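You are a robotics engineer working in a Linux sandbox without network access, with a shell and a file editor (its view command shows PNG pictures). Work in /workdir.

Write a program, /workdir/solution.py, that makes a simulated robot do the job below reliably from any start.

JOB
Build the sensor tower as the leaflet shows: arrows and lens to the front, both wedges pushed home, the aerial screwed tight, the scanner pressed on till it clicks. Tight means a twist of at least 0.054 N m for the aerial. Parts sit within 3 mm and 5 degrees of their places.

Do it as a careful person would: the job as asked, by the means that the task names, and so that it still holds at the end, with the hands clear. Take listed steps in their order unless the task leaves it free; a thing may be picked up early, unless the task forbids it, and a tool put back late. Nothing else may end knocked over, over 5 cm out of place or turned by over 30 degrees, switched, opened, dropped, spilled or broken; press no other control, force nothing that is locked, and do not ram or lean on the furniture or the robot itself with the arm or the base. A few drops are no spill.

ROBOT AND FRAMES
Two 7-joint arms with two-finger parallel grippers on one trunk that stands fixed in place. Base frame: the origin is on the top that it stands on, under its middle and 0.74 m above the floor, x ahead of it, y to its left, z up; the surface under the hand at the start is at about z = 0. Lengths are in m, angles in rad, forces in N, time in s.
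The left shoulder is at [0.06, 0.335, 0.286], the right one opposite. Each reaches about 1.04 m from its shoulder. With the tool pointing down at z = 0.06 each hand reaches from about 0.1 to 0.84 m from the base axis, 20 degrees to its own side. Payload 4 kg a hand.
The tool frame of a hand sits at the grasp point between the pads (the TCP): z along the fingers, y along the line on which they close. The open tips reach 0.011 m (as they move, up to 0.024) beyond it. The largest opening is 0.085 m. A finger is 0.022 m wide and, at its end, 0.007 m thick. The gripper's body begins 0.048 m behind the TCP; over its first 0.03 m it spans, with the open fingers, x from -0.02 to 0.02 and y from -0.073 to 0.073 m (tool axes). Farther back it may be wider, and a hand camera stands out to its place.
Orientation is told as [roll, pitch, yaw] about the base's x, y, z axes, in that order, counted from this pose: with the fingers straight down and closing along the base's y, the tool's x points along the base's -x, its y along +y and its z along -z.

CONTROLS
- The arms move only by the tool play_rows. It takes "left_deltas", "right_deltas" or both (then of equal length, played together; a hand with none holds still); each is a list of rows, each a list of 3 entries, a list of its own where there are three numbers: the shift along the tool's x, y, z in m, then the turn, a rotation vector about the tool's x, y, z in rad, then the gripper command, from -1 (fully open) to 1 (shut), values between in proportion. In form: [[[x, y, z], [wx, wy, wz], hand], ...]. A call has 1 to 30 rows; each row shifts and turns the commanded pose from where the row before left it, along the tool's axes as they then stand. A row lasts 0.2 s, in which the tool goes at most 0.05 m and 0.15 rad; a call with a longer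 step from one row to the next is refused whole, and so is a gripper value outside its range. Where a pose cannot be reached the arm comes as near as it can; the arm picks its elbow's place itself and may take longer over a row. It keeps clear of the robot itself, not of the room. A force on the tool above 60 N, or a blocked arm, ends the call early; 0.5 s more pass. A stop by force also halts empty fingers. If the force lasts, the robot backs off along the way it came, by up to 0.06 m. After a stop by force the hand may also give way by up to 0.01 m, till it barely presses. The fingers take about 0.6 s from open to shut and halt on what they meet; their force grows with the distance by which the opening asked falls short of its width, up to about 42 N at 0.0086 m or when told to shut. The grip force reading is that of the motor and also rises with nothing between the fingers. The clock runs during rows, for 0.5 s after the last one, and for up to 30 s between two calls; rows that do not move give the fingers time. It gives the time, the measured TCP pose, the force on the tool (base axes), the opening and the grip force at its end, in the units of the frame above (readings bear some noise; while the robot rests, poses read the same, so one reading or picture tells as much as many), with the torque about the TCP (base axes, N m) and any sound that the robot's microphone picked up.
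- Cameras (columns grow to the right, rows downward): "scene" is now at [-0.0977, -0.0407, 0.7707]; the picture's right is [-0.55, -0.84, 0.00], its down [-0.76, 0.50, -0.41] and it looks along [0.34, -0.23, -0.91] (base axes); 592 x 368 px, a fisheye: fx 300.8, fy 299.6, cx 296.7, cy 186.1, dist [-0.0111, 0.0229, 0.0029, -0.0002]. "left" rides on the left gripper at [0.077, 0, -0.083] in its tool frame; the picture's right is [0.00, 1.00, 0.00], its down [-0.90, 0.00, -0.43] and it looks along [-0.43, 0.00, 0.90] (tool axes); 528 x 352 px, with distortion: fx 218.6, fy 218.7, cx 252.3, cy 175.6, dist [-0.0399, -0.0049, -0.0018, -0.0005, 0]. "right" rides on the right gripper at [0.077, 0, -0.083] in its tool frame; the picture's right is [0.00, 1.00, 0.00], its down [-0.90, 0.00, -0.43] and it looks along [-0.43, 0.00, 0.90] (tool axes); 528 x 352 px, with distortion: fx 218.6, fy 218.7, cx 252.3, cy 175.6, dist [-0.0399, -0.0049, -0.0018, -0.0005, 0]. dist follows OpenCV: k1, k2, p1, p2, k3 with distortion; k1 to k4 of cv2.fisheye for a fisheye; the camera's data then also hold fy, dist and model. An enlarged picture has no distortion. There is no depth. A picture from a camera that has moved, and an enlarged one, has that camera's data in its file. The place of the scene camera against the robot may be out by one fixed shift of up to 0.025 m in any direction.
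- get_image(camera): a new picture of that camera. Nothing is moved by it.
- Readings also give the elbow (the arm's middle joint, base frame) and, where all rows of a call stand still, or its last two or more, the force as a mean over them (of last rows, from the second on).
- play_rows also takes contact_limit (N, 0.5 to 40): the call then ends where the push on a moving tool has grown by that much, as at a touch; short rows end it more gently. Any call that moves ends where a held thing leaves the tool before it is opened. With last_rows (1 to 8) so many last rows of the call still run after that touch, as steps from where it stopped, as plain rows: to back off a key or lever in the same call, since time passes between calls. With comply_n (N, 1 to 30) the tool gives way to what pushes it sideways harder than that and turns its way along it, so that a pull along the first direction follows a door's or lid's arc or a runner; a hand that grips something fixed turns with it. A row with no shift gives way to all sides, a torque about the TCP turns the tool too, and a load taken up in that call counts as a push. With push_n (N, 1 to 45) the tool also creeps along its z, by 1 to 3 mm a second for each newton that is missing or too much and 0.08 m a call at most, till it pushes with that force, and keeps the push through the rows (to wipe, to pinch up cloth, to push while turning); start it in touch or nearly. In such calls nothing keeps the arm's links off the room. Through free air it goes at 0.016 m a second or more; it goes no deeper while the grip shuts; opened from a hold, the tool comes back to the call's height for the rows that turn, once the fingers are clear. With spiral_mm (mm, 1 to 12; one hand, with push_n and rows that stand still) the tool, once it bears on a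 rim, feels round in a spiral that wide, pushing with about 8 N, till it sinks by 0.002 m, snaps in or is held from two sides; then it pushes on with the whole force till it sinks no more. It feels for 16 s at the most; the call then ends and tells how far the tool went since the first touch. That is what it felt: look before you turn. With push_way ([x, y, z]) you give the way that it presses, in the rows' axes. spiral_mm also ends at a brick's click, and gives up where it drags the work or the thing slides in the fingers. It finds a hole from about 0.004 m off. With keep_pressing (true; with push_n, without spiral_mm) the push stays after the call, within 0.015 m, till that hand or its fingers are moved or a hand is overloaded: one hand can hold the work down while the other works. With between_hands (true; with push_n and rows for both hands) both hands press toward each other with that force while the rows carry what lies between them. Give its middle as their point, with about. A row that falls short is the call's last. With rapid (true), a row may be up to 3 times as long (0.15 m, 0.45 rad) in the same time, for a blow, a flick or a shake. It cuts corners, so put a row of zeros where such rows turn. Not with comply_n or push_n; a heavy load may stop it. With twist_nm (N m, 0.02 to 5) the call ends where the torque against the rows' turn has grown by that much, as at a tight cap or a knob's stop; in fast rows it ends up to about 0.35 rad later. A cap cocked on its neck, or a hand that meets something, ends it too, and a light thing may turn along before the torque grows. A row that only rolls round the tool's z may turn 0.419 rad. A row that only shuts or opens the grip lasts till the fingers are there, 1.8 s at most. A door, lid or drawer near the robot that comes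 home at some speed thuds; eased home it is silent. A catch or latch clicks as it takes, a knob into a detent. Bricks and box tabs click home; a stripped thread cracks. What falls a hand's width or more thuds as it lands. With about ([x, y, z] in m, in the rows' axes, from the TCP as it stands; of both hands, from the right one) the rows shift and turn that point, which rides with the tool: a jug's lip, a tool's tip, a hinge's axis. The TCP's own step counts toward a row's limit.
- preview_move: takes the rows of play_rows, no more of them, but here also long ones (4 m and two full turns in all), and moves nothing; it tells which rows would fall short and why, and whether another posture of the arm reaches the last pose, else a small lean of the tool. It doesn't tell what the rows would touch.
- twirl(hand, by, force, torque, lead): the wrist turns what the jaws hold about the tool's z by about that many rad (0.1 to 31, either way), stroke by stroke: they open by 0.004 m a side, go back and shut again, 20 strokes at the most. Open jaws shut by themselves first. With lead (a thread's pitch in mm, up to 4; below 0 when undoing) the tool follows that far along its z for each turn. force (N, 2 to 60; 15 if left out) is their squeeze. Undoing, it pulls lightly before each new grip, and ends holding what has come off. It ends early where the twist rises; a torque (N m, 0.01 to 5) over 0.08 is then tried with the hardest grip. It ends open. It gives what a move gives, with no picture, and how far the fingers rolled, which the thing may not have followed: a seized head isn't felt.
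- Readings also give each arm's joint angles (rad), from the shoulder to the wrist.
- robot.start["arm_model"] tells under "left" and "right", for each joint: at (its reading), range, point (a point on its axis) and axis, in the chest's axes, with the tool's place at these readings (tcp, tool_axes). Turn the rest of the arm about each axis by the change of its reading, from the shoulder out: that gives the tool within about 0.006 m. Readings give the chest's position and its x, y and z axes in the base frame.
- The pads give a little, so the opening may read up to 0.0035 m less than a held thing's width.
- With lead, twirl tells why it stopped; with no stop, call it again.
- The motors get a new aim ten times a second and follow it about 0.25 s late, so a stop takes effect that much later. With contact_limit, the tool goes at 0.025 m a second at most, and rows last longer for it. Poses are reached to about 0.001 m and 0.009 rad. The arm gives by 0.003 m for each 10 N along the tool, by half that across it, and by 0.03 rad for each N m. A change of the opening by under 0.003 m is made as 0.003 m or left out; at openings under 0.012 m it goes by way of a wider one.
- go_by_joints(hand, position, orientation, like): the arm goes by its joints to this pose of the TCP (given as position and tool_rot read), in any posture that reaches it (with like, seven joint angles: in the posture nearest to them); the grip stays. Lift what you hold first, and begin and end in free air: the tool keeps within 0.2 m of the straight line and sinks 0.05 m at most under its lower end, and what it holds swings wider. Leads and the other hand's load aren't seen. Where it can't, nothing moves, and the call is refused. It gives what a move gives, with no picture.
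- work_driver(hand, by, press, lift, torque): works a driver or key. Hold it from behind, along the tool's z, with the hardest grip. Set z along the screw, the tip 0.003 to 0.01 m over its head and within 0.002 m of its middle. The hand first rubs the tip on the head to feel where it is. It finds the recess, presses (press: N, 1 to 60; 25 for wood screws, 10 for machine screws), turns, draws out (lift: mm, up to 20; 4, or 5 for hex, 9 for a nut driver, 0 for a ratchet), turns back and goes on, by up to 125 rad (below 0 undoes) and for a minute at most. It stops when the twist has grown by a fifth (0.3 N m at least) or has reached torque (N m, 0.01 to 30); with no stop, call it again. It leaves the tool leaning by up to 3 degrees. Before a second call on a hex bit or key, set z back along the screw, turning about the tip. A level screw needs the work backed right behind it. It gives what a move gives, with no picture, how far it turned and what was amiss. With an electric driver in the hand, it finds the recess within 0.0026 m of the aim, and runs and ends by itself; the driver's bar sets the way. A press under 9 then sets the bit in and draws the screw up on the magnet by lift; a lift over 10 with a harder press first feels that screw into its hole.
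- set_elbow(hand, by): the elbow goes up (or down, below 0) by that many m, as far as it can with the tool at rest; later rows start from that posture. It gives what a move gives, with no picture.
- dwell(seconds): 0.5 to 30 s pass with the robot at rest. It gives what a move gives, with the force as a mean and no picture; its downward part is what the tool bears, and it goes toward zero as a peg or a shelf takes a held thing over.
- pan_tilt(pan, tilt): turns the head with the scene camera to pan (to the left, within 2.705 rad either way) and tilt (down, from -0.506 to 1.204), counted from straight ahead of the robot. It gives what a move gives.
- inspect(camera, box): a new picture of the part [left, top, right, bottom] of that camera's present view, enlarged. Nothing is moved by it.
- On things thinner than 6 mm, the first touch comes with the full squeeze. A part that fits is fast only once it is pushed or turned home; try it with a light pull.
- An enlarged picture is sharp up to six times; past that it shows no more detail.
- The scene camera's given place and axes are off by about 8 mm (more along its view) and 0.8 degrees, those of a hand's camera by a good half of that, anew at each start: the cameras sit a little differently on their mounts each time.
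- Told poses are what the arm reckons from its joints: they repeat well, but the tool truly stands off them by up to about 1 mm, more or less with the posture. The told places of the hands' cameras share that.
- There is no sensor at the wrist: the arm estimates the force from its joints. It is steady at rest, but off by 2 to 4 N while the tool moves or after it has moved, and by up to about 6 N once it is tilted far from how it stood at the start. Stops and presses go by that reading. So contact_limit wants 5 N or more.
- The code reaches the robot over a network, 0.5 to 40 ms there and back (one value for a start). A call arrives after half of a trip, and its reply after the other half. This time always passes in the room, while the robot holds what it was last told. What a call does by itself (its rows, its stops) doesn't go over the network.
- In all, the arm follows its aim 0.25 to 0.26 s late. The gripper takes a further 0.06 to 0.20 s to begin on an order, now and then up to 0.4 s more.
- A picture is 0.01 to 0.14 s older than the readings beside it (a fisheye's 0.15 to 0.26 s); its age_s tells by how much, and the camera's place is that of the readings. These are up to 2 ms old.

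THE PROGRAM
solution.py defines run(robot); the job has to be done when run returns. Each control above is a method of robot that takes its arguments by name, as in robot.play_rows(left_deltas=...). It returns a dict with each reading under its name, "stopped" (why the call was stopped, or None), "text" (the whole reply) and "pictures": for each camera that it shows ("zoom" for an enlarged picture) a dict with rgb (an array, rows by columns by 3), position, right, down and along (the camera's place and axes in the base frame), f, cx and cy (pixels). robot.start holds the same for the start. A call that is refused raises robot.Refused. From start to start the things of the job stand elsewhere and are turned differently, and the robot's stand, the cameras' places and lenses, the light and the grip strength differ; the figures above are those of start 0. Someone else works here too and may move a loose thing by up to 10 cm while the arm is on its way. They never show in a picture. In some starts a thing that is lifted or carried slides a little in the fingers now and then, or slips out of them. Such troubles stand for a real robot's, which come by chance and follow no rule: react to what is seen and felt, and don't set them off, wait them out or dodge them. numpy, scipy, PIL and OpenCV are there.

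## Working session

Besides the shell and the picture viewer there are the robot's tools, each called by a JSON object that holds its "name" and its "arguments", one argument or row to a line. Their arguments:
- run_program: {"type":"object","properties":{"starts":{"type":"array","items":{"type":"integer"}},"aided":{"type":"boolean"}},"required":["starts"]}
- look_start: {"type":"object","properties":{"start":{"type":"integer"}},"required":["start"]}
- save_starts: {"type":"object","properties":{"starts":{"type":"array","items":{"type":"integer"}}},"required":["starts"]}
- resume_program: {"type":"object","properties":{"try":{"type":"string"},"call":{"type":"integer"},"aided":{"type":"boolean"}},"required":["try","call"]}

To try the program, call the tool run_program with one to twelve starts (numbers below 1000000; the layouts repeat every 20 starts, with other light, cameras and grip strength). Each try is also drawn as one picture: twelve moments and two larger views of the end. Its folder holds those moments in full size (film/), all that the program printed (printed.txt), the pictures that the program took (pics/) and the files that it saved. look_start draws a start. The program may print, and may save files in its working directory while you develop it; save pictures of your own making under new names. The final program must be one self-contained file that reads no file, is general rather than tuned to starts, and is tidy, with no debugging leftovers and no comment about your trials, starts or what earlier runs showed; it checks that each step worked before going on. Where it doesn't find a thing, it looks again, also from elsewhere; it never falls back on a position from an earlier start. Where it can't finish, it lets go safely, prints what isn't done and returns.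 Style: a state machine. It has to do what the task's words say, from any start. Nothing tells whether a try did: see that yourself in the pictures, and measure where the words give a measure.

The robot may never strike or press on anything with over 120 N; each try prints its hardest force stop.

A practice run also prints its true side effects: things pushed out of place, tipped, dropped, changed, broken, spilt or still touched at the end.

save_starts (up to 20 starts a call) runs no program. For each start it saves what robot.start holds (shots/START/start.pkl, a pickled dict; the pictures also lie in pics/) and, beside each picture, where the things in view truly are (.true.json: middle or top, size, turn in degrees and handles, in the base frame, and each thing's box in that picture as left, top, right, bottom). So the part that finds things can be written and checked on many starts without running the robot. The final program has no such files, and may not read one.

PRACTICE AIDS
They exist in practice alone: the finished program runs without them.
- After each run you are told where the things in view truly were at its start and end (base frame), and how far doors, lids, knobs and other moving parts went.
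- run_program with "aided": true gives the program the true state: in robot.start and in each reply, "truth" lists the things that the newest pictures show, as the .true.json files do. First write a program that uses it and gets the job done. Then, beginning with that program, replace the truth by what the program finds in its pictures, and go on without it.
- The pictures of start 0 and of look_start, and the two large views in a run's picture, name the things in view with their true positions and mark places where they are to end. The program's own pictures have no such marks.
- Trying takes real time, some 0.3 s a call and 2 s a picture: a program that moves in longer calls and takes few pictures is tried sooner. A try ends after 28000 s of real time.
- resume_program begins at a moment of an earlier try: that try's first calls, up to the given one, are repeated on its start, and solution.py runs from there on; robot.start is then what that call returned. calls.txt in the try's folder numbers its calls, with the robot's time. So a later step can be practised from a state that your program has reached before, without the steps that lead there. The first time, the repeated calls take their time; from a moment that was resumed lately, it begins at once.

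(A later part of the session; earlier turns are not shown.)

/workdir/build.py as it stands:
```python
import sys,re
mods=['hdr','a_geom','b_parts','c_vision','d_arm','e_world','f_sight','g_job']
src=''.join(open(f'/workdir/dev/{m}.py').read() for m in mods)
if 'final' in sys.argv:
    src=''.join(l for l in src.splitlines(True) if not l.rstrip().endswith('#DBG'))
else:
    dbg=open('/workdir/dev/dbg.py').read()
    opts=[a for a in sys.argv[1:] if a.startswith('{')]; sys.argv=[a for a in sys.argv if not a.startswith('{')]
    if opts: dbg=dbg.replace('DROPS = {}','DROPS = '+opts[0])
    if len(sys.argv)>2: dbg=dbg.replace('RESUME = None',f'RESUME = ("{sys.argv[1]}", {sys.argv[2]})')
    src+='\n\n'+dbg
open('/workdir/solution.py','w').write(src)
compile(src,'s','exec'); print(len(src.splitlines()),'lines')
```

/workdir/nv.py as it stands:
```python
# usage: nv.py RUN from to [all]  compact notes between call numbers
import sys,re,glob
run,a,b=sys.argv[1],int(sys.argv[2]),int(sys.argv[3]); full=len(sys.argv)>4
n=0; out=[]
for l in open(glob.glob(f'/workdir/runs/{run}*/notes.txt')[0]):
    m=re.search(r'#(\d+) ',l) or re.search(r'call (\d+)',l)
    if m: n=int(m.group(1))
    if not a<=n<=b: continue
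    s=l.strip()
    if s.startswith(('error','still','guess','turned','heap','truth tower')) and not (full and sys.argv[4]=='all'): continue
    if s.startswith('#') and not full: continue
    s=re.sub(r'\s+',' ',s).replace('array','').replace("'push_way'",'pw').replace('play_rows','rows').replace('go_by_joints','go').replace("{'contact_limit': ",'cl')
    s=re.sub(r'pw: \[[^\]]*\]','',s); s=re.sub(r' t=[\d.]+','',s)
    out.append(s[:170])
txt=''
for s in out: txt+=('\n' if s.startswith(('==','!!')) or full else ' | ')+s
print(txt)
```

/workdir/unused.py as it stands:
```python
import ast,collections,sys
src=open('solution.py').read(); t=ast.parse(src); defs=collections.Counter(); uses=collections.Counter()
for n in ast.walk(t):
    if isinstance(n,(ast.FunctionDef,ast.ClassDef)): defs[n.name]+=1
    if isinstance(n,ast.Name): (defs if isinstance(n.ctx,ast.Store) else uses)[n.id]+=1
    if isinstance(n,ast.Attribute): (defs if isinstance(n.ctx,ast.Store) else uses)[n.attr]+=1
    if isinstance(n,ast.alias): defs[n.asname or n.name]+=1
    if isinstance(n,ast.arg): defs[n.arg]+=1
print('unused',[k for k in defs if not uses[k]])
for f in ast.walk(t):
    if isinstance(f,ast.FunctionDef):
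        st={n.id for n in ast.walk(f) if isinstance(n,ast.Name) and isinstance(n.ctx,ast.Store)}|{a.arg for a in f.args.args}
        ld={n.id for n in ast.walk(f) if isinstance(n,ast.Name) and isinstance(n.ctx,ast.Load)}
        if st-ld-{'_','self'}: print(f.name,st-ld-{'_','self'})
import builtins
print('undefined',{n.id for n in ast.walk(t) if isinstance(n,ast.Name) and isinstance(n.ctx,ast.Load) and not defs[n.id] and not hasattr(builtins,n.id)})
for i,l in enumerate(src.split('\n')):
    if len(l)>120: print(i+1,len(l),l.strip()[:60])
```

View /workdir/runs/037_start175/film.png

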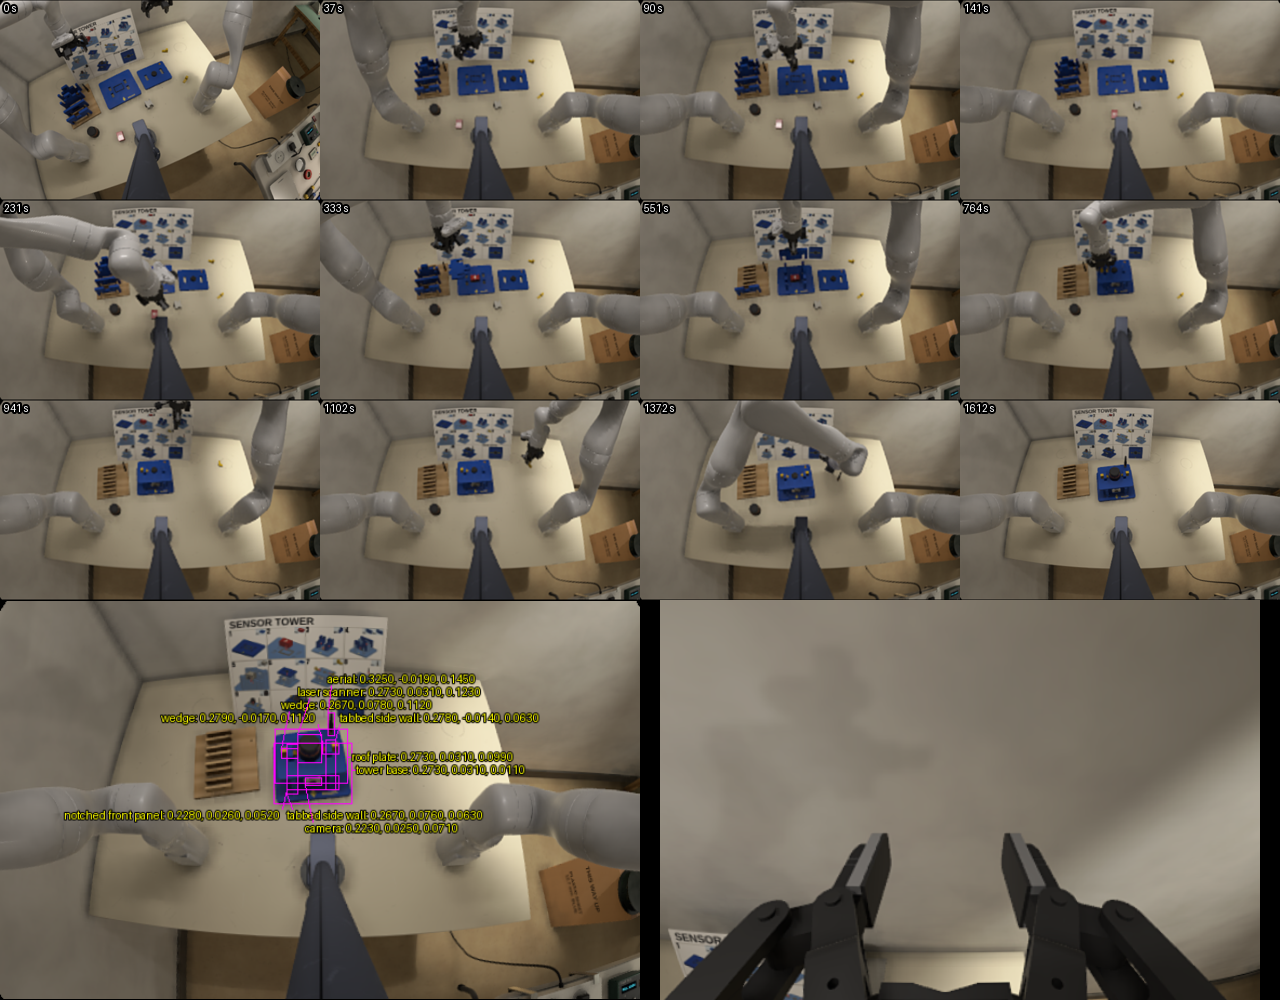

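```bash
cd /workdir && python build.py final && python unused.py; python build.py; cp -r dev bak/dev_1800
```

```text
2227 lines
unused ['__init__', '_']
undefined {'trouble'}
2410 lines
```

{"name": "run_program", "arguments": {
  "starts": [179,180,181,182,183,184,185,186,187,188,189,190]
}}

```text
start 179: the program ran to its end; ended at 792 s after 406 calls; force stops 0; side effects: none; picture: runs/038_start179/film.png
truly, at the start (base frame, m): tower base middle [0.273, 0.075, 0.011], turned -86.0 degrees; gyro module middle [0.216, -0.133, 0.011], turned 93.0 degrees; tabbed side wall middle [0.323, 0.316, 0.07], turned -108.0 degrees; tabbed side wall middle [0.371, 0.301, 0.07], turned -108.0 degrees; notched front panel middle [0.228, 0.347, 0.047], turned -108.0 degrees; windowed rear panel middle [0.276, 0.331, 0.047], turned -108.0 degrees; camera middle [0.111, -0.023, 0.015], turned -112.0 degrees; roof plate middle [0.34, -0.127, 0.012], turned -87.0 degrees; wedge middle [0.23, -0.276, 0.013], turned -116.0 degrees; wedge middle [0.212, -0.345, 0.013], turned -97.0 degrees; laser scanner middle [0.047, 0.136, 0.024], turned -137.0 degrees; aerial middle [0.319, 0.221, 0.055], turned -108.0 degrees; leaflet middle [0.534, 0.045, 0.133], turned -90.0 degrees; panel holder middle [0.295, 0.309, 0.017], turned -108.0 degrees
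truly, at the end (base frame, m): tower base middle [0.275, 0.078, 0.011], turned -86.0 degrees; gyro module middle [0.275, 0.078, 0.028], turned -86.0 degrees; tabbed side wall middle [0.278, 0.033, 0.063], turned -176.0 degrees; tabbed side wall middle [0.271, 0.123, 0.063], turned -176.0 degrees; notched front panel middle [0.23, 0.075, 0.052], turned -86.0 degrees; windowed rear panel middle [0.32, 0.081, 0.052], turned -86.0 degrees; camera middle [0.225, 0.074, 0.071], turned -86.0 degrees; roof plate middle [0.275, 0.078, 0.099], turned -86.0 degrees; wedge middle [0.271, 0.126, 0.112], turned 94.0 degrees; wedge middle [0.278, 0.03, 0.112], turned -86.0 degrees; laser scanner middle [0.275, 0.078, 0.123], turned 167.0 degrees; aerial middle [0.325, 0.026, 0.145], turned -159.0 degrees
The tower is built.
calls 406 cpu 66

start 180: the program ran to its end; ended at 791 s after 400 calls; force stops 0; side effects: none; picture: runs/038_start180/film.png
truly, at the start (base frame, m): tower base middle [0.229, -0.056, 0.011], turned -177.0 degrees; gyro module middle [0.167, -0.197, 0.011], turned 52.0 degrees; tabbed side wall middle [0.375, 0.195, 0.07], turned -90.0 degrees; tabbed side wall middle [0.425, 0.195, 0.07], turned -90.0 degrees; notched front panel middle [0.275, 0.195, 0.047], turned -90.0 degrees; windowed rear panel middle [0.325, 0.195, 0.047], turned -90.0 degrees; camera middle [0.406, -0.02, 0.015], turned -122.0 degrees; roof plate middle [0.405, -0.272, 0.012], turned -88.0 degrees; wedge middle [0.294, -0.314, 0.013], turned -118.0 degrees; wedge middle [0.328, -0.436, 0.013], turned -97.0 degrees; laser scanner middle [0.189, 0.128, 0.024], turned -82.0 degrees; aerial middle [0.4, 0.103, 0.055], turned -90.0 degrees; leaflet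 middle [0.584, -0.055, 0.133], turned -90.0 degrees; panel holder middle [0.35, 0.18, 0.017], turned -90.0 degrees
truly, at the end (base frame, m): tower base middle [0.23, -0.056, 0.011], turned -177.0 degrees; gyro module middle [0.23, -0.055, 0.028], turned -177.0 degrees; tabbed side wall middle [0.185, -0.058, 0.063], turned -87.0 degrees; tabbed side wall middle [0.275, -0.053, 0.063], turned -86.0 degrees; notched front panel middle [0.227, -0.011, 0.052], turned -176.0 degrees; windowed rear panel middle [0.232, -0.101, 0.052], turned -176.0 degrees; camera middle [0.226, -0.005, 0.071], turned -177.0 degrees; roof plate middle [0.23, -0.055, 0.099], turned -176.0 degrees; wedge middle [0.278, -0.052, 0.112], turned 4.0 degrees; wedge middle [0.182, -0.059, 0.112], turned -176.0 degrees; laser scanner middle [0.23, -0.055, 0.123], turned -77.0 degrees; aerial middle [0.177, -0.105, 0.145], turned -24.0 degrees
The tower is built.
calls 400 cpu 49

start 181: the program ran to its end; ended at 932 s after 445 calls; force stops 0; side effects: none; picture: runs/038_start181/film.png
truly, at the start (base frame, m): tower base middle [0.251, 0.091, 0.011], turned -102.0 degrees; gyro module middle [0.0, 0.116, 0.011], turned 135.0 degrees; tabbed side wall middle [0.269, 0.354, 0.07], turned -94.0 degrees; tabbed side wall middle [0.319, 0.351, 0.07], turned -94.0 degrees; notched front panel middle [0.169, 0.361, 0.047], turned -94.0 degrees; windowed rear panel middle [0.219, 0.358, 0.047], turned -94.0 degrees; camera middle [0.087, -0.083, 0.015], turned 111.0 degrees; roof plate middle [0.253, -0.118, 0.012], turned -91.0 degrees; wedge middle [0.217, -0.293, 0.013], turned -88.0 degrees; wedge middle [0.346, -0.202, 0.013], turned -80.0 degrees; laser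 scanner middle [0.082, 0.103, 0.024], turned -77.0 degrees; aerial middle [0.287, 0.261, 0.055], turned -94.0 degrees; leaflet middle [0.478, 0.017, 0.133], turned -92.0 degrees; panel holder middle [0.243, 0.341, 0.017], turned -94.0 degrees
truly, at the end (base frame, m): tower base middle [0.251, 0.098, 0.011], turned -103.0 degrees; tabbed side wall middle [0.241, 0.054, 0.063], turned 167.0 degrees; tabbed side wall middle [0.261, 0.142, 0.063], turned 167.0 degrees; notched front panel middle [0.207, 0.108, 0.052], turned 77.0 degrees; windowed rear panel middle [0.295, 0.088, 0.052], turned -103.0 degrees; camera middle [0.201, 0.11, 0.071], turned -103.0 degrees; roof plate middle [0.25, 0.098, 0.099], turned -103.0 degrees; wedge middle [0.24, 0.052, 0.112], turned -102.0 degrees; wedge middle [0.261, 0.145, 0.112], turned 77.0 degrees; laser scanner middle [0.25, 0.098, 0.123], turned -105.0 degrees; aerial middle [0.283, 0.033, 0.145], turned 22.0 degrees
The tower is built.
calls 445 cpu 93

start 182: the program ran to its end; ended at 848 s after 449 calls; force stops 0; side effects: none; picture: runs/038_start182/film.png
truly, at the start (base frame, m): tower base middle [0.31, -0.067, 0.011], turned -86.0 degrees; gyro module middle [0.097, -0.195, 0.011], turned -145.0 degrees; tabbed side wall middle [0.367, 0.205, 0.07], turned -93.0 degrees; tabbed side wall middle [0.417, 0.202, 0.07], turned -93.0 degrees; notched front panel middle [0.267, 0.209, 0.047], turned -93.0 degrees; windowed rear panel middle [0.317, 0.207, 0.047], turned -93.0 degrees; camera middle [0.179, -0.134, 0.015], turned -66.0 degrees; roof plate middle [0.35, -0.278, 0.012], turned -95.0 degrees; wedge middle [0.219, -0.282, 0.013], turned -124.0 degrees; wedge middle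 [0.333, -0.449, 0.013], turned -100.0 degrees; laser scanner middle [0.106, 0.017, 0.024], turned -103.0 degrees; aerial middle [0.387, 0.112, 0.055], turned -93.0 degrees; leaflet middle [0.572, -0.132, 0.133], turned -88.0 degrees; panel holder middle [0.341, 0.191, 0.017], turned -93.0 degrees
truly, at the end (base frame, m): tower base middle [0.308, -0.069, 0.011], turned -86.0 degrees; tabbed side wall middle [0.311, -0.115, 0.063], turned -177.0 degrees; tabbed side wall middle [0.305, -0.025, 0.063], turned -176.0 degrees; notched front panel middle [0.263, -0.072, 0.052], turned -87.0 degrees; windowed rear panel middle [0.353, -0.067, 0.052], turned -86.0 degrees; camera middle [0.257, -0.073, 0.071], turned -87.0 degrees; roof plate middle [0.308, -0.07, 0.099], turned -86.0 degrees; wedge middle [0.304, -0.022, 0.112], turned 94.0 degrees; wedge middle [0.311, -0.118, 0.112], turned -86.0 degrees; laser scanner middle [0.308, -0.07, 0.123], turned -165.0 degrees; aerial middle [0.357, -0.123, 0.145], turned -84.0 degrees
carry: the arm was stopped: stopped (left hand): the held thing left the tool; the commanded pose is now the measured one
The tower is built.
calls 449 cpu 70

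start 183: the program ran to its end; ended at 958 s after 501 calls; force stops 0; side effects: none; picture: runs/038_start183/film.png
truly, at the start (base frame, m): tower base middle [0.276, 0.034, 0.011], turned -94.0 degrees; gyro module middle [0.081, 0.046, 0.011], turned 120.0 degrees; tabbed side wall middle [0.38, 0.325, 0.07], turned -87.0 degrees; tabbed side wall middle [0.429, 0.327, 0.07], turned -87.0 degrees; notched front panel middle [0.28, 0.32, 0.047], turned -87.0 degrees; windowed rear panel middle [0.33, 0.322, 0.047], turned -87.0 degrees; camera middle [0.079, -0.098, 0.015], turned 135.0 degrees; roof plate middle [0.371, -0.173, 0.012], turned -99.0 degrees; wedge middle [0.322, -0.317, 0.013], turned -118.0 degrees; wedge middle [0.261, -0.246, 0.013], turned -95.0 degrees; laser scanner middle [0.191, 0.2, 0.024], turned -101.0 degrees; aerial middle [0.409, 0.234, 0.055], turned -87.0 degrees; leaflet middle [0.572, -0.027, 0.133], turned -92.0 degrees; panel holder middle [0.355, 0.309, 0.017], turned -87.0 degrees
truly, at the end (base frame, m): tower base middle [0.273, 0.032, 0.011], turned -94.0 degrees; tabbed side wall middle [0.269, -0.013, 0.063], turned 176.0 degrees; tabbed side wall middle [0.275, 0.077, 0.063], turned 176.0 degrees; notched front panel middle [0.228, 0.035, 0.052], turned -93.0 degrees; windowed rear panel middle [0.317, 0.029, 0.052], turned -94.0 degrees; camera middle [0.222, 0.035, 0.071], turned -93.0 degrees; roof plate middle [0.272, 0.032, 0.099], turned -94.0 degrees; wedge middle [0.275, 0.079, 0.112], turned 87.0 degrees; wedge middle [0.269, -0.016, 0.112], turned -93.0 degrees; laser scanner middle [0.272, 0.032, 0.123], turned -102.0 degrees; aerial middle [0.314, -0.027, 0.145], turned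 -151.0 degrees
carry: the arm was stopped: stopped (left hand): the held thing left the tool; the commanded pose is now the measured one
lower: the hand was stopped: stopped in row 9 (left hand): the force on the tool changed by as much as was asked; the commanded pose now lies on the row's line, as far along as the tool got
The tower is built.
calls 501 cpu 87

start 184: the program ran to its end; ended at 717 s after 376 calls; force stops 0; side effects: none; picture: runs/038_start184/film.png
truly, at the start (base frame, m): tower base middle [0.29, -0.009, 0.011], turned -89.0 degrees; gyro module middle [0.131, -0.133, 0.011], turned -97.0 degrees; tabbed side wall middle [0.382, 0.219, 0.07], turned -93.0 degrees; tabbed side wall middle [0.432, 0.216, 0.07], turned -93.0 degrees; notched front panel middle [0.282, 0.223, 0.047], turned -93.0 degrees; windowed rear panel middle [0.332, 0.221, 0.047], turned -93.0 degrees; camera middle [0.056, -0.113, 0.015], turned 13.0 degrees; roof plate middle [0.356, -0.217, 0.012], turned -80.0 degrees; wedge middle [0.267, -0.348, 0.013], turned -79.0 degrees; wedge middle [0.248, -0.235, 0.013], turned -100.0 degrees; laser scanner middle [0.106, 0.004, 0.024], turned -85.0 degrees; aerial middle [0.403, 0.126, 0.055], turned -93.0 degrees; leaflet middle [0.584, -0.005, 0.133], turned -90.0 degrees; panel holder middle [0.357, 0.205, 0.017], turned -93.0 degrees
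truly, at the end (base frame, m): tower base middle [0.29, -0.009, 0.011], turned -89.0 degrees; tabbed side wall middle [0.29, -0.053, 0.063], turned -179.0 degrees; tabbed side wall middle [0.288, 0.037, 0.063], turned -179.0 degrees; notched front panel middle [0.244, -0.009, 0.052], turned -89.0 degrees; windowed rear panel middle [0.334, -0.007, 0.052], turned -89.0 degrees; camera middle [0.238, -0.009, 0.071], turned -89.0 degrees; roof plate middle [0.289, -0.008, 0.099], turned -89.0 degrees; wedge middle [0.29, -0.056, 0.112], turned -89.0 degrees; wedge middle [0.287, 0.04, 0.112], turned 91.0 degrees; laser scanner middle [0.289, -0.008, 0.123], turned -53.0 degrees; aerial middle [0.336, -0.063, 0.145], turned -87.0 degrees
The tower is built.
calls 376 cpu 51

start 185: the program ran to its end; ended at 875 s after 449 calls; force stops 0; side effects: none; picture: runs/038_start185/film.png
truly, at the start (base frame, m): tower base middle [0.368, 0.085, 0.011], turned -80.0 degrees; gyro module middle [0.178, -0.062, 0.011], turned 19.0 degrees; tabbed side wall middle [0.308, 0.393, 0.07], turned -83.0 degrees; tabbed side wall middle [0.357, 0.399, 0.07], turned -83.0 degrees; notched front panel middle [0.208, 0.38, 0.047], turned -83.0 degrees; windowed rear panel middle [0.258, 0.387, 0.047], turned -83.0 degrees; camera middle [0.169, 0.043, 0.015], turned -140.0 degrees; roof plate middle [0.371, -0.127, 0.012], turned -84.0 degrees; wedge middle [0.238, -0.235, 0.013], turned -88.0 degrees; wedge middle [0.485, -0.197, 0.013], turned -65.0 degrees; laser scanner middle [0.2, 0.211, 0.024], turned -80.0 degrees; aerial middle [0.344, 0.305, 0.055], turned -83.0 degrees; leaflet middle [0.584, 0.095, 0.133], turned -90.0 degrees; panel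 holder middle [0.285, 0.375, 0.017], turned -83.0 degrees
truly, at the end (base frame, m): tower base middle [0.372, 0.084, 0.011], turned -79.0 degrees; tabbed side wall middle [0.381, 0.04, 0.063], turned -169.0 degrees; tabbed side wall middle [0.363, 0.128, 0.063], turned -169.0 degrees; notched front panel middle [0.327, 0.076, 0.052], turned -79.0 degrees; windowed rear panel middle [0.416, 0.093, 0.052], turned -79.0 degrees; camera middle [0.322, 0.075, 0.071], turned -80.0 degrees; roof plate middle [0.371, 0.084, 0.099], turned -78.0 degrees; wedge middle [0.381, 0.037, 0.112], turned -77.0 degrees; wedge middle [0.362, 0.131, 0.112], turned 101.0 degrees; laser scanner middle [0.371, 0.084, 0.123], turned -121.0 degrees; aerial middle [0.428, 0.039, 0.145], turned -152.0 degrees
lift: the hand was stopped: stopped in row 5 (right hand): the held thing left the tool; the commanded pose is now the measured one
The tower is built.
calls 449 cpu 72

start 186: the program ran to its end; ended at 759 s after 391 calls; force stops 0; side effects: none; picture: runs/038_start186/film.png
truly, at the start (base frame, m): tower base middle [0.316, -0.083, 0.011], turned 178.0 degrees; gyro module middle [0.151, -0.241, 0.011], turned 132.0 degrees; tabbed side wall middle [0.345, 0.246, 0.07], turned -79.0 degrees; tabbed side wall middle [0.394, 0.255, 0.07], turned -79.0 degrees; notched front panel middle [0.247, 0.226, 0.047], turned -79.0 degrees; windowed rear panel middle [0.296, 0.236, 0.047], turned -79.0 degrees; camera middle [0.174, -0.08, 0.015], turned 80.0 degrees; roof plate middle [0.358, -0.274, 0.012], turned -97.0 degrees; wedge middle [0.247, -0.387, 0.013], turned -64.0 degrees; wedge middle [0.418, -0.43, 0.013], turned -93.0 degrees;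 laser scanner middle [0.153, 0.076, 0.024], turned -88.0 degrees; aerial middle [0.388, 0.16, 0.055], turned -79.0 degrees; leaflet middle [0.572, -0.047, 0.133], turned -89.0 degrees; panel holder middle [0.324, 0.226, 0.017], turned -79.0 degrees
truly, at the end (base frame, m): tower base middle [0.316, -0.084, 0.011], turned 178.0 degrees; gyro module middle [0.316, -0.083, 0.028], turned 177.0 degrees; tabbed side wall middle [0.271, -0.082, 0.063], turned -92.0 degrees; tabbed side wall middle [0.361, -0.085, 0.063], turned -92.0 degrees; notched front panel middle [0.318, -0.039, 0.052], turned 178.0 degrees; windowed rear panel middle [0.315, -0.129, 0.052], turned 178.0 degrees; camera middle [0.318, -0.033, 0.071], turned 178.0 degrees; roof plate middle [0.316, -0.084, 0.099], turned 179.0 degrees; wedge middle [0.364, -0.085, 0.112], turned -1.0 degrees; wedge middle [0.269, -0.082, 0.112], turned 179.0 degrees; laser scanner middle [0.316, -0.084, 0.123], turned -93.0 degrees; aerial middle [0.259, -0.128, 0.145], turned -30.0 degrees
The tower is built.
calls 391 cpu 51

start 187: the program ran to its end; ended at 734 s after 382 calls; force stops 0; side effects: none; picture: runs/038_start187/film.png
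truly, at the start (base frame, m): tower base middle [0.269, -0.074, 0.011], turned -91.0 degrees; gyro module middle [0.418, -0.04, 0.011], turned -93.0 degrees; tabbed side wall middle [0.383, 0.23, 0.07], turned -90.0 degrees; tabbed side wall middle [0.433, 0.23, 0.07], turned -90.0 degrees; notched front panel middle [0.283, 0.231, 0.047], turned -90.0 degrees; windowed rear panel middle [0.333, 0.231, 0.047], turned -90.0 degrees; camera middle [0.101, -0.142, 0.015], turned 173.0 degrees; roof plate middle [0.34, -0.278, 0.012], turned -87.0 degrees; wedge middle [0.299, -0.42, 0.013], turned -105.0 degrees; wedge middle [0.482, -0.351, 0.013], turned -52.0 degrees; laser scanner middle [0.267, 0.071, 0.024], turned -100.0 degrees; aerial middle [0.408, 0.138, 0.055], turned -90.0 degrees; leaflet middle [0.584, -0.055, 0.133], turned -90.0 degrees; panel holder middle [0.358, 0.215, 0.017], turned -90.0 degrees
truly, at the end (base frame, m): tower base middle [0.268, -0.074, 0.011], turned -90.0 degrees; gyro module middle [0.269, -0.074, 0.028], turned -90.0 degrees; tabbed side wall middle [0.268, -0.118, 0.063], turned 180.0 degrees; tabbed side wall middle [0.268, -0.028, 0.063], turned 180.0 degrees; notched front panel middle [0.223, -0.073, 0.052], turned -90.0 degrees; windowed rear panel middle [0.313, -0.074, 0.052], turned -90.0 degrees; camera middle [0.218, -0.073, 0.071], turned -90.0 degrees; roof plate middle [0.268, -0.073, 0.099], turned -90.0 degrees; wedge middle [0.268, -0.122, 0.112], turned -91.0 degrees; wedge middle [0.268, -0.025, 0.112], turned 90.0 degrees; laser scanner middle [0.268, -0.073, 0.123], turned -102.0 degrees; aerial middle [0.314, -0.129, 0.145], turned -89.0 degrees
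The tower is built.
calls 382 cpu 49

start 188: the program ran to its end; ended at 760 s after 392 calls; force stops 0; side effects: none; picture: runs/038_start188/film.png
truly, at the start (base frame, m): tower base middle [0.339, 0.088, 0.011], turned -91.0 degrees; gyro module middle [0.069, -0.085, 0.011], turned -110.0 degrees; tabbed side wall middle [0.381, 0.31, 0.07], turned -89.0 degrees; tabbed side wall middle [0.431, 0.311, 0.07], turned -89.0 degrees; notched front panel middle [0.281, 0.31, 0.047], turned -89.0 degrees; windowed rear panel middle [0.331, 0.31, 0.047], turned -89.0 degrees; camera middle [0.239, -0.09, 0.015], turned -4.0 degrees; roof plate middle [0.391, -0.164, 0.012], turned -86.0 degrees; wedge middle [0.226, -0.289, 0.013], turned -114.0 degrees; wedge middle [0.408, -0.308, 0.013], turned -97.0 degrees; laser scanner middle [0.161, 0.111, 0.024], turned -90.0 degrees; aerial middle [0.406, 0.219, 0.055], turned -89.0 degrees; leaflet middle [0.582, 0.037, 0.133], turned -89.0 degrees; panel holder middle [0.356, 0.295, 0.017], turned -89.0 degrees
truly, at the end (base frame, m): tower base middle [0.336, 0.09, 0.011], turned -91.0 degrees; tabbed side wall middle [0.335, 0.046, 0.063], turned 179.0 degrees; tabbed side wall middle [0.337, 0.136, 0.063], turned 179.0 degrees; notched front panel middle [0.291, 0.092, 0.052], turned -91.0 degrees; windowed rear panel middle [0.381, 0.09, 0.052], turned -91.0 degrees; camera middle [0.286, 0.091, 0.071], turned -91.0 degrees; roof plate middle [0.337, 0.091, 0.099], turned -91.0 degrees; wedge middle [0.337, 0.14, 0.112], turned 89.0 degrees; wedge middle [0.336, 0.042, 0.112], turned -91.0 degrees; laser scanner middle [0.337, 0.091, 0.123], turned -97.0 degrees; aerial middle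 [0.382, 0.034, 0.145], turned -74.0 degrees
The tower is built.
calls 392 cpu 51

start 189: the program ran to its end; ended at 977 s after 498 calls; force stops 0; side effects: none; picture: runs/038_start189/film.png
truly, at the start (base frame, m): tower base middle [0.313, 0.091, 0.011], turned -100.0 degrees; gyro module middle [0.169, 0.14, 0.011], turned -146.0 degrees; tabbed side wall middle [0.372, 0.389, 0.07], turned -79.0 degrees; tabbed side wall middle [0.421, 0.398, 0.07], turned -79.0 degrees; notched front panel middle [0.274, 0.37, 0.047], turned -79.0 degrees; windowed rear panel middle [0.323, 0.379, 0.047], turned -79.0 degrees; camera middle [0.113, -0.116, 0.015], turned -102.0 degrees; roof plate middle [0.366, -0.123, 0.012], turned -94.0 degrees; wedge middle [0.28, -0.278, 0.013], turned -90.0 degrees; wedge middle [0.406, -0.276, 0.013], turned -73.0 degrees; laser scanner middle [0.134, 0.242, 0.024], turned -143.0 degrees; aerial middle [0.414, 0.303, 0.055], turned -79.0 degrees; leaflet middle [0.584, 0.095, 0.133], turned -90.0 degrees; panel holder middle [0.35, 0.369, 0.017], turned -79.0 degrees
truly, at the end (base frame, m): tower base middle [0.313, 0.091, 0.011], turned -99.0 degrees; gyro module middle [0.313, 0.091, 0.028], turned -99.0 degrees; tabbed side wall middle [0.306, 0.047, 0.063], turned 171.0 degrees; tabbed side wall middle [0.32, 0.136, 0.063], turned 171.0 degrees; notched front panel middle [0.269, 0.098, 0.052], turned -99.0 degrees; windowed rear panel middle [0.358, 0.084, 0.052], turned -99.0 degrees; camera middle [0.263, 0.1, 0.071], turned -99.0 degrees; roof plate middle [0.313, 0.091, 0.099], turned -99.0 degrees; wedge middle [0.306, 0.044, 0.112], turned -99.0 degrees; wedge middle [0.321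, 0.138, 0.112], turned 81.0 degrees; laser scanner middle [0.313, 0.091, 0.123], turned 176.0 degrees; aerial middle [0.35, 0.029, 0.145], turned -114.0 degrees
lift: the hand was stopped: stopped in row 14 (left hand): the held thing left the tool; the commanded pose is now the measured one
carry: the arm was stopped: stopped (left hand): the held thing left the tool; the commanded pose is now the measured one
The tower is built.
calls 498 cpu 101

start 190: the program ran to its end; ended at 1064 s after 549 calls; force stops 0; side effects: none; picture: runs/038_start190/film.png
truly, at the start (base frame, m): tower base middle [0.328, 0.079, 0.011], turned 88.0 degrees; gyro module middle [0.186, 0.031, 0.011], turned -74.0 degrees; tabbed side wall middle [0.38, 0.312, 0.07], turned -90.0 degrees; tabbed side wall middle [0.43, 0.312, 0.07], turned -90.0 degrees; notched front panel middle [0.28, 0.311, 0.047], turned -90.0 degrees; windowed rear panel middle [0.33, 0.311, 0.047], turned -90.0 degrees; camera middle [0.122, 0.06, 0.015], turned -141.0 degrees; roof plate middle [0.336, -0.124, 0.012], turned -94.0 degrees; wedge middle [0.249, -0.275, 0.013], turned -108.0 degrees; wedge middle [0.437, -0.167, 0.013], turned -70.0 degrees; laser scanner middle [0.164, 0.207, 0.024], turned -1.0 degrees; aerial middle [0.406, 0.22, 0.055], turned -90.0 degrees; panel holder middle [0.356, 0.297, 0.017], turned -90.0 degrees; leaflet middle [0.58, 0.094, 0.133], turned -88.0 degrees
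truly, at the end (base frame, m): tower base middle [0.328, 0.08, 0.011], turned 87.0 degrees; gyro module middle [0.328, 0.08, 0.028], turned 88.0 degrees; tabbed side wall middle [0.331, 0.125, 0.063], turned 177.0 degrees; tabbed side wall middle [0.327, 0.035, 0.063], turned 177.0 degrees; notched front panel middle [0.373, 0.078, 0.052], turned -93.0 degrees; windowed rear panel middle [0.283, 0.082, 0.052], turned -93.0 degrees; camera middle [0.379, 0.078, 0.071], turned 87.0 degrees; roof plate middle [0.329, 0.08, 0.099], turned 88.0 degrees; wedge middle [0.327, 0.032, 0.112], turned -93.0 degrees; wedge middle [0.331, 0.128, 0.112], turned 88.0 degrees; laser scanner middle [0.329, 0.08, 0.123], turned -4.0 degrees; aerial middle [0.285, 0.138, 0.145], turned -122.0 degrees
grasp: the scanner isn't between the fingers
lift: the hand was stopped: stopped in row 6 (right hand): the held thing left the tool; the commanded pose is now the measured one
The tower is built.
calls 549 cpu 108
```

```bash
cd /workdir && python nv.py 038_start183 1 600 | grep -B3 -A4 "^!! the hand" | cut -c1-420; python nv.py 038_start181 60 600 | grep -oE "^== [a-z_]+ [a-z ]+call [0-9]+|tower [0-9.]+ \[[^]]*\]" | awk '/^==/{s=$0;next} {gsub(/[\[\]]/," "); if (($3>1.5||$3<-1.5||$4>1.5||$4<-1.5)) print s, $0}'
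```

```text
== lift right wedge call 398
== carry right wedge call 399
== lower right wedge call 400 | held 0.7 [ 0.02 -0.14 0.02 0.6 -0.09 -0.36] | tower 0.87 [-0.47 -0.33 -0.6 -0.19 -0.04 0.1 ] | mates 0.91 [-0.42 0.24 -0.01 0.01 0.02 -0.15]
!! the hand was stopped: stopped in row 9 (left hand): the force on the tool changed by as much as was asked; the commanded pose now lies on the row's line, as far along 
== recover right wedge call 404
== withdraw right wedge call 404 | tower 0.85 [ 0.06 -0.32 0.02 -0.05 -0.08 0.27] | mates 0.59 [-0.35 0.13 0.02 0.01 0.02 -0.19]
== carry right wedge call 406
== lower right wedge call 407 | held 0.72 [-0.06 -0.3 3.66 -0.75 0.01 -0.16] | tower 0.88 [-0.18 0.13 0.17 -0. 0.14 0.02] | mates 0.86 [-0.32 0.32 -0.02 0.03 0.02 -0.19] | held 0.6 [ 0.03 0.16 0.03 0.26 0.02 -0.01] | tower 0.85 [-0.06 0.13 0.2 0.09 -0. -0.22] | mates 0.82 [-0.24 0.08 0.09 0.04 -0.07 -0.02]
== verify rear panel call 179 tower 0.88  -2.38 0.58 0. -0.16 0.11 0.33 
== verify front panel call 236 tower 0.87  -2.14 1.72 0.25 -0.14 0.49 0.11 
== verify camera call 271 tower 0.89  -1.98 -2.55 -0.09 0.19 0.05 -0.04 
```

```bash
cd /workdir && python build.py "{'p':0.15,'roof':0.5,'camera':0.6,'wedge':0.3,'seed':23,'where':['lift','carry','carry','carry','lower']}"
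```

```text
2410 lines
```

{"name": "run_program", "arguments": {
  "starts": [191,192,193,194,195,196,197,198],
  "aided": true
}}

```text
start 191: the program ran to its end; ended at 1615 s after 781 calls; force stops 0; side effects: none; picture: runs/039_start191/film.png
truly, at the start (base frame, m): tower base middle [0.297, 0.022, 0.011], turned 0.0 degrees; gyro module middle [0.06, -0.128, 0.011], turned -153.0 degrees; tabbed side wall middle [0.312, 0.278, 0.07], turned -90.0 degrees; tabbed side wall middle [0.362, 0.278, 0.07], turned -90.0 degrees; notched front panel middle [0.212, 0.277, 0.047], turned -90.0 degrees; windowed rear panel middle [0.262, 0.277, 0.047], turned -90.0 degrees; camera middle [0.141, -0.029, 0.015], turned -141.0 degrees; roof plate middle [0.302, -0.22, 0.012], turned -100.0 degrees; wedge middle [0.147, -0.333, 0.013], turned -98.0 degrees; wedge middle [0.429, -0.26, 0.013], turned -80.0 degrees; laser scanner middle [0.09, 0.069, 0.024], turned -85.0 degrees; aerial middle [0.338, 0.186, 0.055], turned -90.0 degrees; leaflet middle [0.528, -0.005, 0.133], turned -89.0 degrees; panel holder middle [0.288, 0.262, 0.017], turned -90.0 degrees
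truly, at the end (base frame, m): tower base middle [0.299, 0.019, 0.011], turned 0.0 degrees; tabbed side wall middle [0.344, 0.019, 0.063], turned -91.0 degrees; tabbed side wall middle [0.254, 0.019, 0.063], turned -90.0 degrees; notched front panel middle [0.299, -0.026, 0.052], turned 180.0 degrees; windowed rear panel middle [0.299, 0.064, 0.052], turned 180.0 degrees; camera middle [0.298, -0.032, 0.071], turned 0.0 degrees; roof plate middle [0.299, 0.019, 0.099], turned 0.0 degrees; wedge middle [0.347, 0.019, 0.112], turned 0.0 degrees; wedge middle [0.251, 0.018, 0.112], turned -179.0 degrees; laser scanner middle [0.299, 0.019, 0.123], turned -84.0 degrees; aerial middle [0.355, 0.065, 0.145], turned -89.0 degrees
carry: INDUCED drop of the right wall in carry
carry: INDUCED drop of the front panel in carry
carry: INDUCED drop of the camera in carry
carry: the arm was stopped: stopped (left hand): the held thing left the tool; the commanded pose is now the measured one
The tower is built.
calls 781 cpu 286

start 192: the program ran to its end; ended at 766 s after 384 calls; force stops 0; side effects: none; picture: runs/039_start192/film.png
truly, at the start (base frame, m): tower base middle [0.3, 0.033, 0.011], turned -90.0 degrees; gyro module middle [0.132, -0.116, 0.011], turned 161.0 degrees; tabbed side wall middle [0.365, 0.339, 0.07], turned -89.0 degrees; tabbed side wall middle [0.415, 0.339, 0.07], turned -89.0 degrees; notched front panel middle [0.265, 0.337, 0.047], turned -89.0 degrees; windowed rear panel middle [0.315, 0.338, 0.047], turned -89.0 degrees; camera middle [0.195, -0.229, 0.015], turned 60.0 degrees; roof plate middle [0.375, -0.17, 0.012], turned -90.0 degrees; wedge middle [0.242, -0.325, 0.013], turned -124.0 degrees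; wedge middle [0.459, -0.294, 0.013], turned -55.0 degrees; laser scanner middle [0.155, 0.175, 0.024], turned -122.0 degrees; aerial middle [0.391, 0.247, 0.055], turned -89.0 degrees; leaflet middle [0.574, -0.011, 0.133], turned -92.0 degrees; panel holder middle [0.34, 0.323, 0.017], turned -89.0 degrees
truly, at the end (base frame, m): tower base middle [0.299, 0.033, 0.011], turned -90.0 degrees; tabbed side wall middle [0.299, -0.012, 0.063], turned 180.0 degrees; tabbed side wall middle [0.299, 0.079, 0.063], turned -180.0 degrees; notched front panel middle [0.254, 0.033, 0.052], turned -90.0 degrees; windowed rear panel middle [0.344, 0.033, 0.052], turned -90.0 degrees; camera middle [0.248, 0.033, 0.071], turned -90.0 degrees; roof plate middle [0.299, 0.034, 0.099], turned -90.0 degrees; wedge middle [0.299, 0.082, 0.112], turned 90.0 degrees; wedge middle [0.299, -0.014, 0.112], turned -89.0 degrees; laser scanner middle [0.299, 0.034, 0.123], turned -133.0 degrees; aerial middle [0.345, -0.022, 0.145], turned -104.0 degrees
The tower is built.
calls 384 cpu 50

start 193: the program ran to its end; ended at 1954 s after 980 calls; force stops 0; side effects: none; picture: runs/039_start193/film.png
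truly, at the start (base frame, m): tower base middle [0.351, 0.005, 0.011], turned 1.0 degrees; gyro module middle [0.189, 0.098, 0.011], turned 1.0 degrees; tabbed side wall middle [0.377, 0.275, 0.07], turned -87.0 degrees; tabbed side wall middle [0.426, 0.277, 0.07], turned -87.0 degrees; notched front panel middle [0.277, 0.27, 0.047], turned -87.0 degrees; windowed rear panel middle [0.327, 0.273, 0.047], turned -87.0 degrees; camera middle [0.201, 0.006, 0.015], turned 172.0 degrees; roof plate middle [0.313, -0.208, 0.012], turned -68.0 degrees; wedge middle [0.414, -0.368, 0.013], turned -117.0 degrees; wedge middle [0.329, -0.398, 0.013], turned -79.0 degrees; laser scanner middle [0.069, 0.072, 0.024], turned 180.0 degrees; aerial middle [0.406, 0.184, 0.055], turned -87.0 degrees; leaflet middle [0.582, -0.019, 0.133], turned -91.0 degrees; panel holder middle [0.352, 0.259, 0.017], turned -87.0 degrees
truly, at the end (base frame, m): tower base middle [0.35, 0.006, 0.011], turned 0.0 degrees; tabbed side wall middle [0.395, 0.006, 0.063], turned -90.0 degrees; tabbed side wall middle [0.305, 0.006, 0.063], turned -90.0 degrees; notched front panel middle [0.351, -0.039, 0.052], turned -180.0 degrees; windowed rear panel middle [0.35, 0.051, 0.052], turned -180.0 degrees; camera middle [0.35, -0.045, 0.071], turned 0.0 degrees; roof plate middle [0.282, -0.241, 0.012], turned -20.0 degrees; wedge middle [0.414, -0.368, 0.013], turned -117.0 degrees; wedge middle [0.329, -0.398, 0.013], turned -79.0 degrees; laser scanner middle [0.069, 0.072, 0.024], turned 180.0 degrees; aerial middle [0.406, 0.184, 0.055], turned -87.0 degrees
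lower: INDUCED drop of the front panel in lower
lower: INDUCED drop of the camera in lower
carry: INDUCED drop of the roof in carry
Not done: roof, left wedge, right wedge, aerial, scanner
calls 980 cpu 382

start 194: the program ran to its end; ended at 1118 s after 602 calls; force stops 0; side effects: none; picture: runs/039_start194/film.png
truly, at the start (base frame, m): tower base middle [0.29, 0.045, 0.011], turned -90.0 degrees; gyro module middle [0.141, -0.067, 0.011], turned 134.0 degrees; tabbed side wall middle [0.372, 0.287, 0.07], turned -87.0 degrees; tabbed side wall middle [0.422, 0.289, 0.07], turned -87.0 degrees; notched front panel middle [0.272, 0.282, 0.047], turned -87.0 degrees; windowed rear panel middle [0.322, 0.284, 0.047], turned -87.0 degrees; camera middle [0.271, -0.145, 0.015], turned 44.0 degrees; roof plate middle [0.375, -0.17, 0.012], turned -90.0 degrees; wedge middle [0.254, -0.289, 0.013], turned -109.0 degrees; wedge middle [0.351, -0.331, 0.013], turned -53.0 degrees; laser scanner middle [0.153, 0.153, 0.024], turned -68.0 degrees; aerial middle [0.402, 0.196, 0.055], turned -87.0 degrees; leaflet middle [0.584, 0.045, 0.133], turned -90.0 degrees; panel holder middle [0.348, 0.271, 0.017], turned -87.0 degrees
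truly, at the end (base frame, m): tower base middle [0.29, 0.045, 0.011], turned -90.0 degrees; gyro module middle [0.29, 0.045, 0.028], turned -90.0 degrees; tabbed side wall middle [0.29, 0.001, 0.063], turned -180.0 degrees; tabbed side wall middle [0.29, 0.091, 0.063], turned -180.0 degrees; notched front panel middle [0.245, 0.046, 0.052], turned -90.0 degrees; windowed rear panel middle [0.335, 0.046, 0.052], turned -90.0 degrees; camera middle [0.24, 0.046, 0.071], turned -90.0 degrees; roof plate middle [0.29, 0.046, 0.099], turned -90.0 degrees; wedge middle [0.29, -0.003, 0.112], turned -90.0 degrees; wedge middle [0.289, 0.093, 0.112], turned 90.0 degrees; laser scanner middle [0.29, 0.046, 0.123], turned -78.0 degrees; aerial middle [0.336, -0.01, 0.145], turned -133.0 degrees
carry: INDUCED drop of the camera in carry
lift: INDUCED drop of the roof in lift
lift: INDUCED drop of the right wedge in lift
The tower is built.
calls 602 cpu 107

start 195: the program ran to its end; ended at 967 s after 504 calls; force stops 0; side effects: none; picture: runs/039_start195/film.png
truly, at the start (base frame, m): tower base middle [0.304, 0.03, 0.011], turned -85.0 degrees; gyro module middle [0.061, 0.106, 0.011], turned 177.0 degrees; tabbed side wall middle [0.325, 0.284, 0.07], turned -82.0 degrees; tabbed side wall middle [0.374, 0.291, 0.07], turned -82.0 degrees; notched front panel middle [0.226, 0.27, 0.047], turned -82.0 degrees; windowed rear panel middle [0.275, 0.277, 0.047], turned -82.0 degrees; camera middle [0.157, -0.079, 0.015], turned -170.0 degrees; roof plate middle [0.306, -0.172, 0.012], turned -86.0 degrees; wedge middle [0.21, -0.313, 0.013], turned -58.0 degrees; wedge middle [0.435, -0.294, 0.013], turned -116.0 degrees; laser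 scanner middle [0.131, 0.23, 0.024], turned -73.0 degrees; aerial middle [0.363, 0.196, 0.055], turned -82.0 degrees; leaflet middle [0.534, 0.045, 0.133], turned -90.0 degrees; panel holder middle [0.302, 0.266, 0.017], turned -82.0 degrees
truly, at the end (base frame, m): tower base middle [0.303, 0.03, 0.011], turned -85.0 degrees; tabbed side wall middle [0.306, -0.014, 0.063], turned -175.0 degrees; tabbed side wall middle [0.298, 0.075, 0.063], turned -175.0 degrees; notched front panel middle [0.258, 0.027, 0.052], turned -85.0 degrees; windowed rear panel middle [0.347, 0.034, 0.052], turned -85.0 degrees; camera middle [0.252, 0.026, 0.071], turned -85.0 degrees; roof plate middle [0.302, 0.03, 0.099], turned -85.0 degrees; wedge middle [0.307, -0.017, 0.112], turned -84.0 degrees; wedge middle [0.298, 0.078, 0.112], turned 95.0 degrees; laser scanner middle [0.302, 0.03, 0.123], turned -78.0 degrees; aerial middle [0.353, -0.021, 0.145], turned 119.0 degrees
carry: INDUCED drop of the aerial in carry
lower: the hand was stopped: stopped in row 6 (left hand): the force on the tool changed by as much as was asked; the commanded pose now lies on the row's line, as far along as the tool got
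carry: INDUCED drop of the scanner in carry
The tower is built.
calls 504 cpu 89

start 196: the program ran to its end; ended at 1411 s after 695 calls; force stops 0; side effects: none; picture: runs/039_start196/film.png
truly, at the start (base frame, m): tower base middle [0.243, 0.114, 0.011], turned -3.0 degrees; gyro module middle [-0.012, 0.105, 0.011], turned 70.0 degrees; tabbed side wall middle [0.28, 0.361, 0.07], turned -89.0 degrees; tabbed side wall middle [0.33, 0.362, 0.07], turned -89.0 degrees; notched front panel middle [0.18, 0.359, 0.047], turned -89.0 degrees; windowed rear panel middle [0.23, 0.36, 0.047], turned -89.0 degrees; camera middle [0.047, -0.126, 0.015], turned -145.0 degrees; roof plate middle [0.234, -0.112, 0.012], turned -73.0 degrees; wedge middle [0.179, -0.297, 0.013], turned -82.0 degrees; wedge middle [0.291, -0.291, 0.013], turned -60.0 degrees; laser scanner middle [0.014, 0.216, 0.024], turned -67.0 degrees; aerial middle [0.307, 0.269, 0.055], turned -89.0 degrees; leaflet middle [0.474, 0.116, 0.133], turned -91.0 degrees; panel holder middle [0.255, 0.345, 0.017], turned -89.0 degrees
truly, at the end (base frame, m): tower base middle [0.246, 0.114, 0.011], turned -3.0 degrees; tabbed side wall middle [0.291, 0.112, 0.063], turned -93.0 degrees; tabbed side wall middle [0.201, 0.116, 0.063], turned -93.0 degrees; camera middle [0.243, 0.064, 0.071], turned 177.0 degrees; roof plate middle [0.246, 0.114, 0.099], turned -2.0 degrees; wedge middle [0.294, 0.112, 0.112], turned -2.0 degrees; wedge middle [0.198, 0.116, 0.112], turned 178.0 degrees; laser scanner middle [0.246, 0.114, 0.123], turned -78.0 degrees; aerial middle [0.304, 0.158, 0.145], turned -91.0 degrees
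carry: INDUCED drop of the camera in carry
lower: INDUCED drop of the roof in lower
carry: INDUCED drop of the right wedge in carry
carry: INDUCED drop of the scanner in carry
The tower is built.
calls 695 cpu 198

start 197: the program ran to its end; ended at 1414 s after 735 calls; force stops 0; side effects: none; picture: runs/039_start197/film.png
truly, at the start (base frame, m): tower base middle [0.29, 0.039, 0.011], turned -94.0 degrees; gyro module middle [0.135, -0.011, 0.011], turned 93.0 degrees; tabbed side wall middle [0.375, 0.316, 0.07], turned -92.0 degrees; tabbed side wall middle [0.425, 0.314, 0.07], turned -92.0 degrees; notched front panel middle [0.276, 0.321, 0.047], turned -92.0 degrees; windowed rear panel middle [0.325, 0.318, 0.047], turned -92.0 degrees; camera middle [0.119, -0.121, 0.015], turned -109.0 degrees; roof plate middle [0.322, -0.18, 0.012], turned -88.0 degrees; wedge middle [0.201, -0.185, 0.013], turned -95.0 degrees; wedge middle [0.365, -0.309, 0.013], turned -72.0 degrees; laser scanner middle [0.133, 0.079, 0.024], turned -54.0 degrees; aerial middle [0.397, 0.223, 0.055], turned -92.0 degrees; leaflet middle [0.574, 0.048, 0.133], turned -89.0 degrees; panel holder middle [0.35, 0.302, 0.017], turned -92.0 degrees
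truly, at the end (base frame, m): tower base middle [0.29, 0.039, 0.011], turned -94.0 degrees; tabbed side wall middle [0.286, -0.006, 0.063], turned 176.0 degrees; tabbed side wall middle [0.292, 0.084, 0.063], turned 176.0 degrees; notched front panel middle [0.244, 0.042, 0.052], turned -94.0 degrees; windowed rear panel middle [0.334, 0.035, 0.052], turned -94.0 degrees; camera middle [0.239, 0.043, 0.071], turned -94.0 degrees; roof plate middle [0.289, 0.039, 0.099], turned -94.0 degrees; wedge middle [0.292, 0.086, 0.112], turned 86.0 degrees; wedge middle [0.286, -0.009, 0.112], turned -94.0 degrees; laser scanner middle [0.289, 0.039, 0.123], turned -60.0 degrees; aerial middle [0.331, -0.02, 0.145], turned -88.0 degrees
carry: INDUCED drop of the camera in carry
carry: INDUCED drop of the roof in carry
carry: INDUCED drop of the right wedge in carry
carry: INDUCED drop of the aerial in carry
The tower is built.
calls 735 cpu 147

start 198: the program ran to its end; ended at 1175 s after 646 calls; force stops 0; side effects: none; picture: runs/039_start198/film.png
truly, at the start (base frame, m): tower base middle [0.29, 0.075, 0.011], turned -87.0 degrees; gyro module middle [0.1, 0.031, 0.011], turned -160.0 degrees; tabbed side wall middle [0.371, 0.371, 0.07], turned -92.0 degrees; tabbed side wall middle [0.421, 0.37, 0.07], turned -92.0 degrees; notched front panel middle [0.271, 0.375, 0.047], turned -92.0 degrees; windowed rear panel middle [0.321, 0.373, 0.047], turned -92.0 degrees; camera middle [0.185, -0.134, 0.015], turned -154.0 degrees; roof plate middle [0.375, -0.12, 0.012], turned -90.0 degrees; wedge middle [0.437, -0.245, 0.013], turned -95.0 degrees; wedge middle [0.244, -0.224, 0.013], turned -86.0 degrees; laser scanner middle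 [0.184, 0.279, 0.024], turned -63.0 degrees; aerial middle [0.393, 0.279, 0.055], turned -92.0 degrees; leaflet middle [0.568, 0.087, 0.133], turned -92.0 degrees; panel holder middle [0.346, 0.357, 0.017], turned -92.0 degrees
truly, at the end (base frame, m): tower base middle [0.285, 0.074, 0.011], turned -88.0 degrees; tabbed side wall middle [0.287, 0.029, 0.063], turned -178.0 degrees; tabbed side wall middle [0.283, 0.119, 0.063], turned -178.0 degrees; notched front panel middle [0.24, 0.073, 0.052], turned -88.0 degrees; windowed rear panel middle [0.33, 0.076, 0.052], turned -88.0 degrees; camera middle [0.234, 0.072, 0.071], turned -88.0 degrees; roof plate middle [0.285, 0.074, 0.099], turned -88.0 degrees; wedge middle [0.283, 0.122, 0.112], turned 92.0 degrees; wedge middle [0.287, 0.026, 0.112], turned -87.0 degrees; laser scanner middle [0.285, 0.074, 0.123], turned -81.0 degrees; aerial middle [0.333, 0.02, 0.145], turned -161.0 degrees
carry: INDUCED drop of the camera in carry
lift: INDUCED drop of the roof in lift
lift: INDUCED drop of the right wedge in lift
The tower is built.
calls 646 cpu 123
```

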